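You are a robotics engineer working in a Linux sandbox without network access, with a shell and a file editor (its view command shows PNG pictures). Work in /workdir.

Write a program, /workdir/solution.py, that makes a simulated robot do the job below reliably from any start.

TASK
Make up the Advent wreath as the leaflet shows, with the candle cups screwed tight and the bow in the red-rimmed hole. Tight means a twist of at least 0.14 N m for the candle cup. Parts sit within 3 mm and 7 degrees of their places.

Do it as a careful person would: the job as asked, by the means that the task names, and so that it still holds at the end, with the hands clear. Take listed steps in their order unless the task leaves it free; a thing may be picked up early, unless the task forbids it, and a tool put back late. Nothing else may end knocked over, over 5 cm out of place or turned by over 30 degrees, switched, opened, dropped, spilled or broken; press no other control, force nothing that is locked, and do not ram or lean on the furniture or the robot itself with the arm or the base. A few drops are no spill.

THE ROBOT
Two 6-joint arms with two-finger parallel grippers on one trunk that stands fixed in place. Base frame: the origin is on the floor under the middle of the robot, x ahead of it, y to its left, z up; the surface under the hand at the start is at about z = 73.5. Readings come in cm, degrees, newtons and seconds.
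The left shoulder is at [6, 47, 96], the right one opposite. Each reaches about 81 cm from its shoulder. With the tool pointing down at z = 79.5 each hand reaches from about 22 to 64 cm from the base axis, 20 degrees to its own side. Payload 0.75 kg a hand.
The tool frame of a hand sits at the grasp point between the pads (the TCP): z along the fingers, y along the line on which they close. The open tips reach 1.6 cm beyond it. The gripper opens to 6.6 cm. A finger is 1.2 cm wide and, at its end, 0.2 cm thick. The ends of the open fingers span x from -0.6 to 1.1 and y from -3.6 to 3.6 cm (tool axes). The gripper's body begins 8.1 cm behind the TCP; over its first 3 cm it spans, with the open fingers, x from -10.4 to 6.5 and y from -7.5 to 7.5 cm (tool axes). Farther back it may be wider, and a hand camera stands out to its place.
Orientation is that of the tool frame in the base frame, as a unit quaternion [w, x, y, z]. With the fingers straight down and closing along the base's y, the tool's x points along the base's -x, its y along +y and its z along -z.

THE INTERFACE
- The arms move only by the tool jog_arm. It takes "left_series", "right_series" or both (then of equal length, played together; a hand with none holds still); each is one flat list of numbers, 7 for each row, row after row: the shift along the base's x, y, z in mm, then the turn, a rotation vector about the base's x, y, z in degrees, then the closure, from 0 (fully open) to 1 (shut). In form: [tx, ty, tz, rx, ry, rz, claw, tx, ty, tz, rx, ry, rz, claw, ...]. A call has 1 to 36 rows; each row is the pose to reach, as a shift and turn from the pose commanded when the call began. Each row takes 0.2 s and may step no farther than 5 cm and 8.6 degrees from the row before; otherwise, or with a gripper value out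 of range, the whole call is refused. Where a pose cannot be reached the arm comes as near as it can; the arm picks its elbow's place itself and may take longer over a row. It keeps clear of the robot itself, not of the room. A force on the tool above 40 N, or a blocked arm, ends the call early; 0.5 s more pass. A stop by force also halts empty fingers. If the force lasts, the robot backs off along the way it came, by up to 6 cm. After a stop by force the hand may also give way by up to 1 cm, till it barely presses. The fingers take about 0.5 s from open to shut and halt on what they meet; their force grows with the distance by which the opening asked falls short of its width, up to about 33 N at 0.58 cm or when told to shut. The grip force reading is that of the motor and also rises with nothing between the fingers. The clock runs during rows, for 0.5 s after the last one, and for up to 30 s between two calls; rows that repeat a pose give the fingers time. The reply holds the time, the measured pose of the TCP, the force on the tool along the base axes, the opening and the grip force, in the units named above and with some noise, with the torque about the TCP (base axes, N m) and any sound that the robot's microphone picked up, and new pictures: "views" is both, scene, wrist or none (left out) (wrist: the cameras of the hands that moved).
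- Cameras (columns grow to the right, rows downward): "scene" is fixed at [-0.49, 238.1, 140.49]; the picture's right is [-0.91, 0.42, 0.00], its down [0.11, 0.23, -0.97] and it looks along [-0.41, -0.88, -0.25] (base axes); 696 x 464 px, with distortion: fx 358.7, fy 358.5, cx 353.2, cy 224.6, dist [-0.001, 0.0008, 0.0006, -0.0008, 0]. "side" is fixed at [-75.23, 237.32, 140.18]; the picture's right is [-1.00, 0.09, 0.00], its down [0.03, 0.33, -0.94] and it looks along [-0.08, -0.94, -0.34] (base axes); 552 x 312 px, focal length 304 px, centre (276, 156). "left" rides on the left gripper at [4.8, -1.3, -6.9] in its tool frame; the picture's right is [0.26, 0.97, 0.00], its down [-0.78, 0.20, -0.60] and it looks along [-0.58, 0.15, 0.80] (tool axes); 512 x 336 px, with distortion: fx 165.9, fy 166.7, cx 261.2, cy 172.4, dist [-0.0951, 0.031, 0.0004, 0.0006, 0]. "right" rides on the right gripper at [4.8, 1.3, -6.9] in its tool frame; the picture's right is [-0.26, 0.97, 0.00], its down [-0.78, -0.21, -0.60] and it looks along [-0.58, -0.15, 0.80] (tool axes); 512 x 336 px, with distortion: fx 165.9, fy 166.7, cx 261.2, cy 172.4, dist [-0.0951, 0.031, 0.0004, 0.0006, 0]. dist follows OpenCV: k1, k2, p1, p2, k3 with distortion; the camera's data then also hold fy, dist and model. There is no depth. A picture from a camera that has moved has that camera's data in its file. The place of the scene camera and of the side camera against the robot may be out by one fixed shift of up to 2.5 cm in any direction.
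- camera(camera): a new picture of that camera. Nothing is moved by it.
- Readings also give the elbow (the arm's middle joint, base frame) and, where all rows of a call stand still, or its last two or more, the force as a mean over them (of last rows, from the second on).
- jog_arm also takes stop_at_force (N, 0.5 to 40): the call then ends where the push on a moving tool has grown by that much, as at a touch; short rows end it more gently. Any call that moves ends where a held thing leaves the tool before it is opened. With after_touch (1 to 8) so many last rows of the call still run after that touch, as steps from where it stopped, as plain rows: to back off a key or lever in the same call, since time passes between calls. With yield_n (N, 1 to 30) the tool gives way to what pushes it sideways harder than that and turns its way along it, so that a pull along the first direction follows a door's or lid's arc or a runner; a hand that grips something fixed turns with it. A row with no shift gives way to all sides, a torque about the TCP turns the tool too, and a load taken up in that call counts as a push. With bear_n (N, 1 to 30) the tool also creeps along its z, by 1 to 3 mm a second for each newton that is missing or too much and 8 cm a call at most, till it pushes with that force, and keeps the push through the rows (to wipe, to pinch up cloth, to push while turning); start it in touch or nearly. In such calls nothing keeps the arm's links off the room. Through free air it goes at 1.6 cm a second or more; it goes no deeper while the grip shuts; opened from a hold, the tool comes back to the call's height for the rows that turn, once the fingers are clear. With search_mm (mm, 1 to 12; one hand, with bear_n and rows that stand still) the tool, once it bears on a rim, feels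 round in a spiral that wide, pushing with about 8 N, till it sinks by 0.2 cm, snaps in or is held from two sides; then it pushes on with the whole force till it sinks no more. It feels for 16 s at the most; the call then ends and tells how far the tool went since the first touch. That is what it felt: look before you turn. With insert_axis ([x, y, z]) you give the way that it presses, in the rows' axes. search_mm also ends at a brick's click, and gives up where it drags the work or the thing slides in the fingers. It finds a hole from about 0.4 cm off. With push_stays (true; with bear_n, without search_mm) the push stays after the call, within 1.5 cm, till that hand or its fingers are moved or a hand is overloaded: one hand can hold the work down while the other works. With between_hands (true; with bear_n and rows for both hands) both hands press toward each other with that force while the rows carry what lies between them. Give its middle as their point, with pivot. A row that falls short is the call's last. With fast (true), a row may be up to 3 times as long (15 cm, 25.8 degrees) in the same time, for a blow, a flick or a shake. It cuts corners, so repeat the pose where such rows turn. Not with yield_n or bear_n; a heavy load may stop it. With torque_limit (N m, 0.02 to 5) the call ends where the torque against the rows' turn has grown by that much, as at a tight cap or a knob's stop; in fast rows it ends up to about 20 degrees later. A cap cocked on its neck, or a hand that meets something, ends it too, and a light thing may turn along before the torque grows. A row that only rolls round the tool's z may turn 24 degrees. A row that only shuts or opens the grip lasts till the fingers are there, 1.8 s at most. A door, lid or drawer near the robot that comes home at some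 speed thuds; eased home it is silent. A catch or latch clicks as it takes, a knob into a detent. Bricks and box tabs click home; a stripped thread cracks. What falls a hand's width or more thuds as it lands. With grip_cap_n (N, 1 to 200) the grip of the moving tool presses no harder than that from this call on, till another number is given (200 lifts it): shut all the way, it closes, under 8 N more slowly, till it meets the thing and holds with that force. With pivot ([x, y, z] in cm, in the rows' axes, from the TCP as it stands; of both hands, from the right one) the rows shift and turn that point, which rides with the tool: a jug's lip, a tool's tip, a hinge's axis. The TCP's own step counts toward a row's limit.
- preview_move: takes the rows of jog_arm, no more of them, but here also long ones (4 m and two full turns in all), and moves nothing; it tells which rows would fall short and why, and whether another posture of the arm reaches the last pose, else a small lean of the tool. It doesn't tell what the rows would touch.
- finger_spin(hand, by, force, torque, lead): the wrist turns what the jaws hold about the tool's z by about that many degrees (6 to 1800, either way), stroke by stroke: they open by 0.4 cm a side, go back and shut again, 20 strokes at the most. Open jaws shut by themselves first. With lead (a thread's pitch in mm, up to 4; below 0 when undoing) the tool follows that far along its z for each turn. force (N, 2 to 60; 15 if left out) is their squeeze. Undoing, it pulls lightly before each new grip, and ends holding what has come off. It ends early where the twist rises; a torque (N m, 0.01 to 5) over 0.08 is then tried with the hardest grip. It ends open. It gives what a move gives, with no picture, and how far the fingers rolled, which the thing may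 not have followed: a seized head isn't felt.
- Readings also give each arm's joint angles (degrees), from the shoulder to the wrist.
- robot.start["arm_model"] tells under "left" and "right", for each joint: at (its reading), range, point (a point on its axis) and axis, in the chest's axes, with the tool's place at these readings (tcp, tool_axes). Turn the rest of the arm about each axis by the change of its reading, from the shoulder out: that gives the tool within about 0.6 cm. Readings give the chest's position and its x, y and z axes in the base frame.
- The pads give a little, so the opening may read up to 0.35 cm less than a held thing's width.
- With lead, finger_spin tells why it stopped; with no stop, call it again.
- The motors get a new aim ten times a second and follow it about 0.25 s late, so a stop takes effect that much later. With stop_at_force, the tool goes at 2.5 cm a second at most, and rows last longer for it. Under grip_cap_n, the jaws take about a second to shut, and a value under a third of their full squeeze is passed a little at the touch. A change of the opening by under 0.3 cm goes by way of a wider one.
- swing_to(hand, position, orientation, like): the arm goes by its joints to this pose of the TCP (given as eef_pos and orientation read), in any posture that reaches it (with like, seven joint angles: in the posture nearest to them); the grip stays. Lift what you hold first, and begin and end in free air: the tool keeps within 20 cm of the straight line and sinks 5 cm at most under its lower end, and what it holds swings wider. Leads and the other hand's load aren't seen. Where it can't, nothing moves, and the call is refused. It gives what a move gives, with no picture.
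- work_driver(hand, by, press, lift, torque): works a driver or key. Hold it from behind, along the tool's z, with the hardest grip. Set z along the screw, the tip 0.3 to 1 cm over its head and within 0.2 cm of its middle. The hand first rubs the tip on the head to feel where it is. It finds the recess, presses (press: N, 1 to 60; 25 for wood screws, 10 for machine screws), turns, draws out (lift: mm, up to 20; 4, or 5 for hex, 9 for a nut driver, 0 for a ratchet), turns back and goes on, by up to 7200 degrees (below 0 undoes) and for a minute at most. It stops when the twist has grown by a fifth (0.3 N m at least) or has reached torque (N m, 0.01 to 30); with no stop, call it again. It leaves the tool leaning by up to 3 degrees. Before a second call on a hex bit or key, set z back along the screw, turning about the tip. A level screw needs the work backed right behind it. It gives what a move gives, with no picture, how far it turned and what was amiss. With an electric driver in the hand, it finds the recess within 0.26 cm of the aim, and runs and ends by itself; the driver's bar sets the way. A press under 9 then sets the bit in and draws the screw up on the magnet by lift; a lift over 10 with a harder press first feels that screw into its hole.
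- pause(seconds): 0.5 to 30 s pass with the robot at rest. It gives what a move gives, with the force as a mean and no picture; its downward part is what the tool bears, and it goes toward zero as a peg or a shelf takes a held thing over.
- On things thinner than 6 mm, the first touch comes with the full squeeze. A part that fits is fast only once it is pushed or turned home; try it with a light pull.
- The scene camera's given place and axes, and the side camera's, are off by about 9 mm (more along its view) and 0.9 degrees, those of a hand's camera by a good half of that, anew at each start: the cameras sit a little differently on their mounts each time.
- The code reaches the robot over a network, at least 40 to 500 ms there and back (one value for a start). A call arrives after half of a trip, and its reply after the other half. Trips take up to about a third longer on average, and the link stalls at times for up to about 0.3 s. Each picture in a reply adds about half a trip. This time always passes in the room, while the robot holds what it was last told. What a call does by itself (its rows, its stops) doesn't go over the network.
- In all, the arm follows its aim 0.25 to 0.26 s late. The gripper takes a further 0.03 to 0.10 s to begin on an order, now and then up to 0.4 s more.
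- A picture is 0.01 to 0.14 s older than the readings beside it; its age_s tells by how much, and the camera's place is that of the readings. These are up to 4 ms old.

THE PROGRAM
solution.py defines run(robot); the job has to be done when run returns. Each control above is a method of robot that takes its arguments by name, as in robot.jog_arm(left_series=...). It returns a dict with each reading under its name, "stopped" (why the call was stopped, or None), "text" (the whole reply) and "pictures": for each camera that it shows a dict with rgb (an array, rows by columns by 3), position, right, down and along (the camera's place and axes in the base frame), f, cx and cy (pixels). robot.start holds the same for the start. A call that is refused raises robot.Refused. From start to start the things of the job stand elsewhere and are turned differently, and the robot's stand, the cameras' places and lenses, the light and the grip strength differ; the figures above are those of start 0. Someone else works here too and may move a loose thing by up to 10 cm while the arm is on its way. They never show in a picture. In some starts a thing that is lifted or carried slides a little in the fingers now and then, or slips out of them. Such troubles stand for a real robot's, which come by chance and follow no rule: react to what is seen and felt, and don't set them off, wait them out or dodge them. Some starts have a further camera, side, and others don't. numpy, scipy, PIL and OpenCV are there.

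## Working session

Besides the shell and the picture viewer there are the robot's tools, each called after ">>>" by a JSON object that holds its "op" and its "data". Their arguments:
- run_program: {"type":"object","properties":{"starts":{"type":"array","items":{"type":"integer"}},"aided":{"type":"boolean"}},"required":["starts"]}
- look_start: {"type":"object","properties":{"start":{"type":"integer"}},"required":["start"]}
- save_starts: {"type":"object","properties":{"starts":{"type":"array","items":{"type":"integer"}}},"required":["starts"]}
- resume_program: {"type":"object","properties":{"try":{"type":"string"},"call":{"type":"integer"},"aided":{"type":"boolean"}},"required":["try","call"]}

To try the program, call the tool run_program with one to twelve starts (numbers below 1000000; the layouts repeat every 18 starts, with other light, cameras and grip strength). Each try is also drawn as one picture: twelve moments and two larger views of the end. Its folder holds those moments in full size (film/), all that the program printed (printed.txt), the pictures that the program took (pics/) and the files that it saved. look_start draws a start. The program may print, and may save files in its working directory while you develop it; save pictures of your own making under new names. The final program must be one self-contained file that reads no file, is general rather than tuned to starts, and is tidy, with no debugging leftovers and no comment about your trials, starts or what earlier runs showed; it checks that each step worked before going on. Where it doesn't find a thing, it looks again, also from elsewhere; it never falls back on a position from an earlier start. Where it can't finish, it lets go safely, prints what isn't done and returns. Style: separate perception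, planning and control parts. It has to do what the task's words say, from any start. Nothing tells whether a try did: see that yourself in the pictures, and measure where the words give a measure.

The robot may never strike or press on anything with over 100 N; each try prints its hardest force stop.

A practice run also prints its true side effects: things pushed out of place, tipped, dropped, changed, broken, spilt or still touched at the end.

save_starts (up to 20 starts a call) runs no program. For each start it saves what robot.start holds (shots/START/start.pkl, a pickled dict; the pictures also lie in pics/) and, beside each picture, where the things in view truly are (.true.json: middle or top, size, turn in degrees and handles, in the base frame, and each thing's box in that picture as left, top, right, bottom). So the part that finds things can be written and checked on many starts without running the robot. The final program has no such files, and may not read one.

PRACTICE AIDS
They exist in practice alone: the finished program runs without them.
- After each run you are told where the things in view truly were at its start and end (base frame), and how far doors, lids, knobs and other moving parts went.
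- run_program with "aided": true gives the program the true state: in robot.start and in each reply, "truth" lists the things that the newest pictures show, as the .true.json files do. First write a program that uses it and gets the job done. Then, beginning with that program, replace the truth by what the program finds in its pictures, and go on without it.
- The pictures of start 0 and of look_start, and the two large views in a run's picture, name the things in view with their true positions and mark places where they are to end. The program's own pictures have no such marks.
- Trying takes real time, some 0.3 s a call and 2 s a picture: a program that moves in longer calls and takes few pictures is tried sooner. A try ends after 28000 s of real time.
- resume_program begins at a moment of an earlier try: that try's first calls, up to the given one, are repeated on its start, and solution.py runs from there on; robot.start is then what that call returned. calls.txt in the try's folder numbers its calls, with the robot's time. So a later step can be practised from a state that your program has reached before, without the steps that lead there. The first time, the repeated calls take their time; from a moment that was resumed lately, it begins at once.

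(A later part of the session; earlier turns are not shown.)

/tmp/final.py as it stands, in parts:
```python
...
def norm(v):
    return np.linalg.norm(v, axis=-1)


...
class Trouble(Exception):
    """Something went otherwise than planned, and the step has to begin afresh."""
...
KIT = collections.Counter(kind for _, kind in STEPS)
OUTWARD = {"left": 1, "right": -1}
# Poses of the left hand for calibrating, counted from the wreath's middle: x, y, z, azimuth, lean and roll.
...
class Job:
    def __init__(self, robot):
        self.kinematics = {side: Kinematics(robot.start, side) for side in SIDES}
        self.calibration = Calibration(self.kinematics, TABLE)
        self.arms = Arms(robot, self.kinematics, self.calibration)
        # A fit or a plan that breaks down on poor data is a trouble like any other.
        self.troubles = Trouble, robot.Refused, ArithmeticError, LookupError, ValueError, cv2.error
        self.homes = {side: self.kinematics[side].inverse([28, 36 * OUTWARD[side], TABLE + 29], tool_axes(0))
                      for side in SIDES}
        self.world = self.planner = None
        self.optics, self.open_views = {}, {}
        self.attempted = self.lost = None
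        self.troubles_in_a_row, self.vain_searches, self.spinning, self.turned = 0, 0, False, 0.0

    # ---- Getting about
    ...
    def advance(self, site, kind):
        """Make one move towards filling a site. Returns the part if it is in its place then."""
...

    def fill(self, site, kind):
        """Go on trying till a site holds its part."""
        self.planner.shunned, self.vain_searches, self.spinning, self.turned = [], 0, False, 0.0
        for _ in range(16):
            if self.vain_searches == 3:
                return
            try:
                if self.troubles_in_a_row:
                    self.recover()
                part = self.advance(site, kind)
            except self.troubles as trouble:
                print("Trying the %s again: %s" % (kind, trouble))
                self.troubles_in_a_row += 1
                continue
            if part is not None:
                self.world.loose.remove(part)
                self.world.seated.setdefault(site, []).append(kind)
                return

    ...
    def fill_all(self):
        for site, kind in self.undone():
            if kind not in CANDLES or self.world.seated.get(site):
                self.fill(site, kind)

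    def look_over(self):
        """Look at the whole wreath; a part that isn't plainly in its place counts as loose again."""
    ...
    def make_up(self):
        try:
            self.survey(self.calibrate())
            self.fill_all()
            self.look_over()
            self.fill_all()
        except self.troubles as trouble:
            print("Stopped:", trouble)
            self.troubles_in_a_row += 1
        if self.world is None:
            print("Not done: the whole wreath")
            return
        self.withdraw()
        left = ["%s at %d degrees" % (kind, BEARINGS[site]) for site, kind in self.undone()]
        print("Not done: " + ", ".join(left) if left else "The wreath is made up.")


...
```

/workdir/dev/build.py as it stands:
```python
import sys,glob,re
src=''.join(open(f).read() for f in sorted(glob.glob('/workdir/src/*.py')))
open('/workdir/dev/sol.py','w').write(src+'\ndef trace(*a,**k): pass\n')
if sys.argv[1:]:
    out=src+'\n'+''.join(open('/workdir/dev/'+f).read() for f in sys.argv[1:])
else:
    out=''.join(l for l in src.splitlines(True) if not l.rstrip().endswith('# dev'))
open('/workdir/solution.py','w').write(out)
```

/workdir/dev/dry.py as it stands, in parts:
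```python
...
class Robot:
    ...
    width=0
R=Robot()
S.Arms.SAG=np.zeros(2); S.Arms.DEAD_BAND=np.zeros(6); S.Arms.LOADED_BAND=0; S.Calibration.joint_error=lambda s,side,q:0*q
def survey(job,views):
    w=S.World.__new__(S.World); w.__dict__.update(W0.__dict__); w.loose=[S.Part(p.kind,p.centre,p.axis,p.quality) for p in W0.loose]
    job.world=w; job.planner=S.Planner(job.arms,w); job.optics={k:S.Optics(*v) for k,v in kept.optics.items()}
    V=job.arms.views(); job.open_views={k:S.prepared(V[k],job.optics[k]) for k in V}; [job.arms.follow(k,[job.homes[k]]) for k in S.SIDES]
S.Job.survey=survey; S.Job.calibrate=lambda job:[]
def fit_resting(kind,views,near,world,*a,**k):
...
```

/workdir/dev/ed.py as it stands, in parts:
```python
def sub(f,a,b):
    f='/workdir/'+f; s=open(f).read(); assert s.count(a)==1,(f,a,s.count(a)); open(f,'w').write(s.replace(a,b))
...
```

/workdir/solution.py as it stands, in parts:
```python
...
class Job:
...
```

View /workdir/view/a.png

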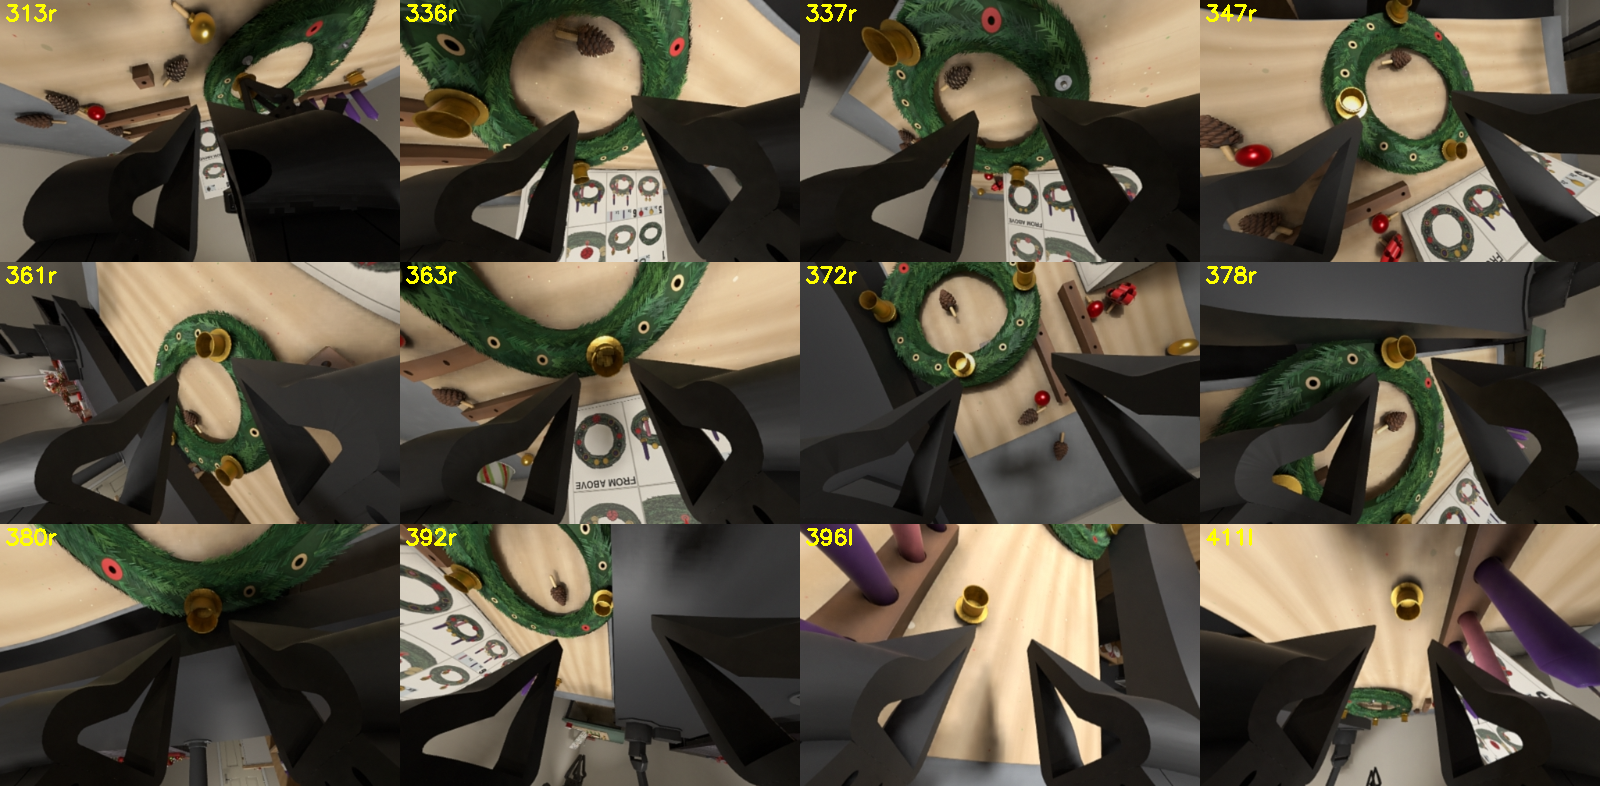

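```bash
cd /workdir/dev; export OMP_NUM_THREADS=1; cp ../solution.py solution_031.py; grep -n "calibration.observe\|\.values\b" ../src/70_task.py ../src/60_control.py ../src/45_world.py | cut -c1-140; python3 - <<'E'
from ed import *
sub(T,'''OUTWARD = {''','''# The job is given up after so many setbacks, of which a collision counts several, or with the wreath so far astray.
PATIENCE, COLLISION, ASTRAY = 14, 4, 11.0
OUTWARD = {''')
sub(T,'''        self.troubles_in_a_row, self.vain_searches, self.spinning, self.turned = 0, 0, False, 0.0
''','''        self.troubles_in_a_row = self.vain_searches = self.setbacks = 0
        self.spinning, self.turned = False, 0.0
''')
sub(T,'''    def fill(self, site, kind):
''','''    def hopeless(self):
        """Whether going on would do more harm than good."""
        return self.setbacks >= PATIENCE or norm((self.world.centre - self.calibration.values[:3])[:2]) > ASTRAY

    def fill(self, site, kind):
''')
sub(T,'            if self.vain_searches == 3:\n','            if self.vain_searches == 3 or self.hopeless():\n')
sub(T,'                part = self.advance(site, kind)\n','                part = None if self.hopeless() else self.advance(site, kind)\n')
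sub(T,'''                self.troubles_in_a_row += 1
                continue
''','''                self.troubles_in_a_row += 1
                self.setbacks += COLLISION if "force" in str(trouble) or "blocked" in str(trouble) else 1
                continue
''')
sub(T,'''            self.fill_all()
            self.look_over()
''','''            self.fill_all()
            if self.hopeless():
                raise Trouble("too much has gone wrong to go on safely")
            self.look_over()
''')
E
python3 build.py tr.py; timeout 100 python3 dry.py 60 028_start54 2>&1 | tail -3; python3 build.py; cp ../solution.py /tmp/final.py; python3 unused.py; awk 'length>120' ../solution.py | wc -l; diff solution_031.py ../solution.py | grep -c '^[<>]'; grep -c trace ../solution.py; rm -rf src_032; cp -r ../src src_032
```

```text
../src/70_task.py:87:        views = list(arms.views().values())
../src/70_task.py:89:            calibration.observe(view)
../src/70_task.py:98:                calibration.observe(views[-1])
../src/70_task.py:108:                    glance(side, calibration.values[:3] + [x, out * y, z],
../src/70_task.py:155:        known = self.world.parts() + [held for held in self.arms.held.values() if held is not None]
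../src/70_task.py:323:        views = list(self.seen(arms.look([side])).values())
../src/70_task.py:469:        views = list(self.seen(self.arms.look(sides)).values())
../src/45_world.py:18:        self.centre, self.yaw = calibration.values[:3].copy(), calibration.values[3]
Not done: cup at -45 degrees, cup at 45 degrees, cup at -135 degrees, cup at 135 degrees, bow at 180 degrees, cone at -68 degrees, cone at -112 degrees, cone at 68 degrees, cone at 112 degrees, gold at -12 degrees, gold at 12 degrees, red at -90 degrees, red at 90 degrees, purple at -45 degrees, purple at 45 degrees, pink at -135 degrees, purple at 135 degrees
sim time 4
/tmp/w/dry_start60/dev.log
unused const _
unused const _
0
16
0
```

```bash
cd /workdir/dev; export OMP_NUM_THREADS=1; grep -n "calibrate\|S.Job.survey\|def survey" dry.py | cut -c1-260; python3 - <<'E'
s=open('dry.py').read()
s=s.replace("R=Robot()\n","R=Robot()\n_h=S.Job.hopeless\ndef _hopeless(job):\n    if not getattr(job,'_set',0): print('stub calibration',job.calibration.values[:3],'world',job.world.centre); job._home=job.world.centre.copy(); job._set=1\n    keep=job.calibration.values[:3].copy(); job.calibration.values[:3]=job._home; r=_h(job); job.calibration.values[:3]=keep; return r\nS.Job.hopeless=_hopeless\n",1)
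open('dry.py','w').write(s)
E
python3 build.py tr.py; timeout 100 python3 dry.py 60 028_start54 2>&1 | tail -4 | cut -c1-200; python3 build.py; grep -c trace ../solution.py; md5sum ../solution.py
```

```text
32:def survey(job,views):
36:S.Job.survey=survey; S.Job.calibrate=lambda job:[]
Trying the cup again: the cup won't get tight
The wreath is made up.
sim time 2770
/tmp/w/dry_start60/dev.log
0
fb2cf46ef5cabbd7ab0b32d96a905f65  ../solution.py
```

>>> {"op": "run_program", "data": {"starts": [301,312,313], "aided": false}}

```text
start 301: the program ran to its end; ended at 2561 s after 859 calls; force stops 0; side effects: none; picture: runs/032_start301/film.png
truly, at the start (base frame, cm): pink candle middle [53.6, 26.2, 81.2], turned -90.0 degrees; purple candle middle [53.6, 37.4, 81.2], turned -90.0 degrees; purple candle middle [53.6, 31.8, 81.2], turned -90.0 degrees; purple candle middle [53.6, 20.6, 81.2], turned -90.0 degrees; pine cone pick middle [49.8, -39.6, 75.9], turned -57.0 degrees; pine cone pick middle [36.6, -40.3, 75.9], turned -67.0 degrees; pine cone pick middle [40.1, -49.4, 75.0], turned 132.0 degrees; pine cone pick middle [34.2, -20.1, 75.9], turned 24.0 degrees; red bauble pick middle [57.8, -24.2, 75.6], turned 179.0 degrees; red bauble pick middle [39.1, -39.0, 75.6], turned 138.0 degrees; gold bauble pick middle [27.1, -16.1, 75.6], turned 122.0 degrees; gold bauble pick middle [73.6, -40.2, 75.6], turned -31.0 degrees; bow pick middle [62.7, -25.4, 76.2], turned -119.0 degrees; candle cup middle [62.8, 40.1, 76.0], turned -62.0 degrees; candle cup middle [29.0, 29.6, 76.0], turned -166.0 degrees; candle cup middle [46.2, 28.6, 76.0], turned 120.0 degrees
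truly, at the end (base frame, cm): pink candle middle [32.1, -8.0, 85.1], turned -1.0 degrees; purple candle middle [49.0, -8.7, 85.1], turned -28.0 degrees; purple candle middle [49.8, 8.2, 85.1], turned -90.0 degrees; purple candle middle [32.8, 8.9, 85.1], turned -166.0 degrees; pine cone pick middle [45.9, 11.1, 78.4], turned 76.0 degrees; pine cone pick middle [36.9, 11.4, 78.4], turned -105.0 degrees; pine cone pick middle [36.0, -10.8, 78.4], turned 104.0 degrees; red bauble pick middle [41.5, 12.1, 78.1], turned 36.0 degrees; red bauble pick middle [40.4, -11.9, 78.1], turned 129.0 degrees; gold bauble pick middle [52.5, -2.9, 78.1], turned 50.0 degrees; gold bauble pick middle [52.7, 2.1, 78.1], turned -107.0 degrees; bow pick middle [28.9, 0.6, 77.8], turned 47.0 degrees; candle cup middle [49.0, -8.7, 79.1], turned -124.0 degrees; candle cup middle [32.1, -8.0, 79.1], turned 60.0 degrees; candle cup middle [32.8, 8.9, 79.1], turned -176.0 degrees; candle cup middle [49.8, 8.2, 79.1], turned 73.0 degrees
The wreath is made up.

start 312: the program ran to its end; ended at 2658 s after 976 calls; force stops 0; side effects: none; picture: runs/032_start312/film.png
truly, at the start (base frame, cm): pink candle middle [53.6, 26.2, 81.2], turned -90.0 degrees; purple candle middle [53.6, 37.4, 81.2], turned -90.0 degrees; purple candle middle [53.6, 31.8, 81.2], turned -90.0 degrees; purple candle middle [53.6, 20.6, 81.2], turned -90.0 degrees; pine cone pick middle [40.9, -31.1, 76.2], turned 27.0 degrees; pine cone pick middle [38.2, -35.7, 75.9], turned -103.0 degrees; pine cone pick middle [32.3, -36.8, 75.9], turned 90.0 degrees; red bauble pick middle [45.1, -45.9, 74.7], turned -38.0 degrees; red bauble pick middle [57.0, -24.9, 75.6], turned 2.0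 degrees; gold bauble pick middle [69.5, -24.7, 75.6], turned -4.0 degrees; gold bauble pick middle [47.8, -15.5, 75.6], turned 89.0 degrees; bow pick middle [27.1, -31.9, 77.0], turned 74.0 degrees; candle cup middle [60.3, 35.7, 76.0], turned -51.0 degrees; candle cup middle [48.4, 20.5, 76.0], turned 178.0 degrees; candle cup middle [47.2, 43.2, 76.0], turned -44.0 degrees; candle cup middle [32.4, 38.8, 76.0], turned -61.0 degrees
truly, at the end (base frame, cm): pink candle middle [32.5, -8.7, 85.1], turned -16.0 degrees; purple candle middle [49.4, -8.6, 85.1], turned -44.0 degrees; purple candle middle [49.4, 8.3, 85.1], turned 62.0 degrees; purple candle middle [32.4, 8.3, 85.1], turned -167.0 degrees; pine cone pick middle [45.5, 11.0, 78.4], turned 32.0 degrees; pine cone pick middle [36.4, 11.0, 78.4], turned -11.0 degrees; pine cone pick middle [45.5, -11.3, 78.4], turned 1.0 degrees; pine cone pick middle [36.5, -11.3, 78.4], turned 59.0 degrees; red bauble pick middle [40.9, -12.2, 78.1], turned 57.0 degrees; red bauble pick middle [40.9, 11.8, 78.1], turned 78.0 degrees; gold bauble pick middle [52.7, 2.4, 78.1], turned -115.0 degrees; gold bauble pick middle [52.7, -2.7, 78.1], turned -101.0 degrees; bow pick middle [29.0, -0.2, 77.8], turned 90.0 degrees; candle cup middle [32.5, 8.3, 79.1], turned -173.0 degrees; candle cup middle [32.5, -8.6, 79.1], turned 75.0 degrees; candle cup middle [49.4, 8.3, 79.1], turned 18.0 degrees
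Trying the cup again: the fingers missed the cup
The wreath is made up.

start 313: the program ran to its end; ended at 2542 s after 944 calls; force stops 0; side effects: none; picture: runs/032_start313/film.png
truly, at the start (base frame, cm): pink candle middle [53.6, 26.2, 81.2], turned -90.0 degrees; purple candle middle [53.6, 37.4, 81.2], turned -90.0 degrees; purple candle middle [53.6, 31.8, 81.2], turned -90.0 degrees; purple candle middle [53.6, 20.6, 81.2], turned -90.0 degrees; pine cone pick middle [50.6, -23.0, 75.9], turned 172.0 degrees; pine cone pick middle [34.7, -35.2, 75.9], turned 172.0 degrees; pine cone pick middle [37.7, -30.8, 75.9], turned 46.0 degrees; pine cone pick middle [65.8, -35.9, 75.9], turned -94.0 degrees; red bauble pick middle [50.9, -40.0, 75.6], turned -10.0 degrees; red bauble pick middle [56.5, -18.4, 75.6], turned 26.0 degrees; gold bauble pick middle [23.4, -31.8, 75.6], turned -130.0 degrees; gold bauble pick middle [42.7, -44.9, 75.3], turned -1.0 degrees; bow pick middle [39.5, -22.1, 77.0], turned 9.0 degrees; candle cup middle [52.9, 46.4, 75.3], turned -59.0 degrees; candle cup middle [29.4, 39.8, 76.0], turned 45.0 degrees; candle cup middle [61.3, 33.4, 76.0], turned 121.0 degrees
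truly, at the end (base frame, cm): pink candle middle [32.3, -8.2, 85.1], turned -32.0 degrees; purple candle middle [49.3, -8.4, 85.1], turned -16.0 degrees; purple candle middle [49.4, 8.6, 85.1], turned 61.0 degrees; purple candle middle [32.5, 8.7, 85.1], turned -165.0 degrees; pine cone pick middle [36.5, 11.3, 78.4], turned 165.0 degrees; pine cone pick middle [45.3, -11.0, 78.4], turned -60.0 degrees; pine cone pick middle [36.3, -10.9, 78.4], turned 103.0 degrees; pine cone pick middle [45.5, 11.2, 78.4], turned -91.0 degrees; red bauble pick middle [40.8, -11.8, 78.1], turned 113.0 degrees; red bauble pick middle [41.0, 12.2, 78.1], turned 4.0 degrees; gold bauble pick middle [52.6, 2.5, 78.1], turned -115.0 degrees; gold bauble pick middle [52.6, -2.5, 78.1], turned -106.0 degrees; bow pick middle [28.8, 0.3, 77.8], turned 122.0 degrees; candle cup middle [49.4, 8.6, 79.1], turned 107.0 degrees; candle cup middle [49.3, -8.4, 79.1], turned 141.0 degrees; candle cup middle [32.4, 8.7, 79.1], turned 136.0 degrees
Trying the red again: the red has moved
The wreath is made up.
```

```bash
cd /workdir && md5sum solution.py && wc -l solution.py && python3 -c "import ast;ast.parse(open('solution.py').read());print('parses')"; grep -nE "open\(|pickle|truth|imwrite|np\.load|np\.save" solution.py | head
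```

```text
fb2cf46ef5cabbd7ab0b32d96a905f65  solution.py
2584 solution.py
parses
```

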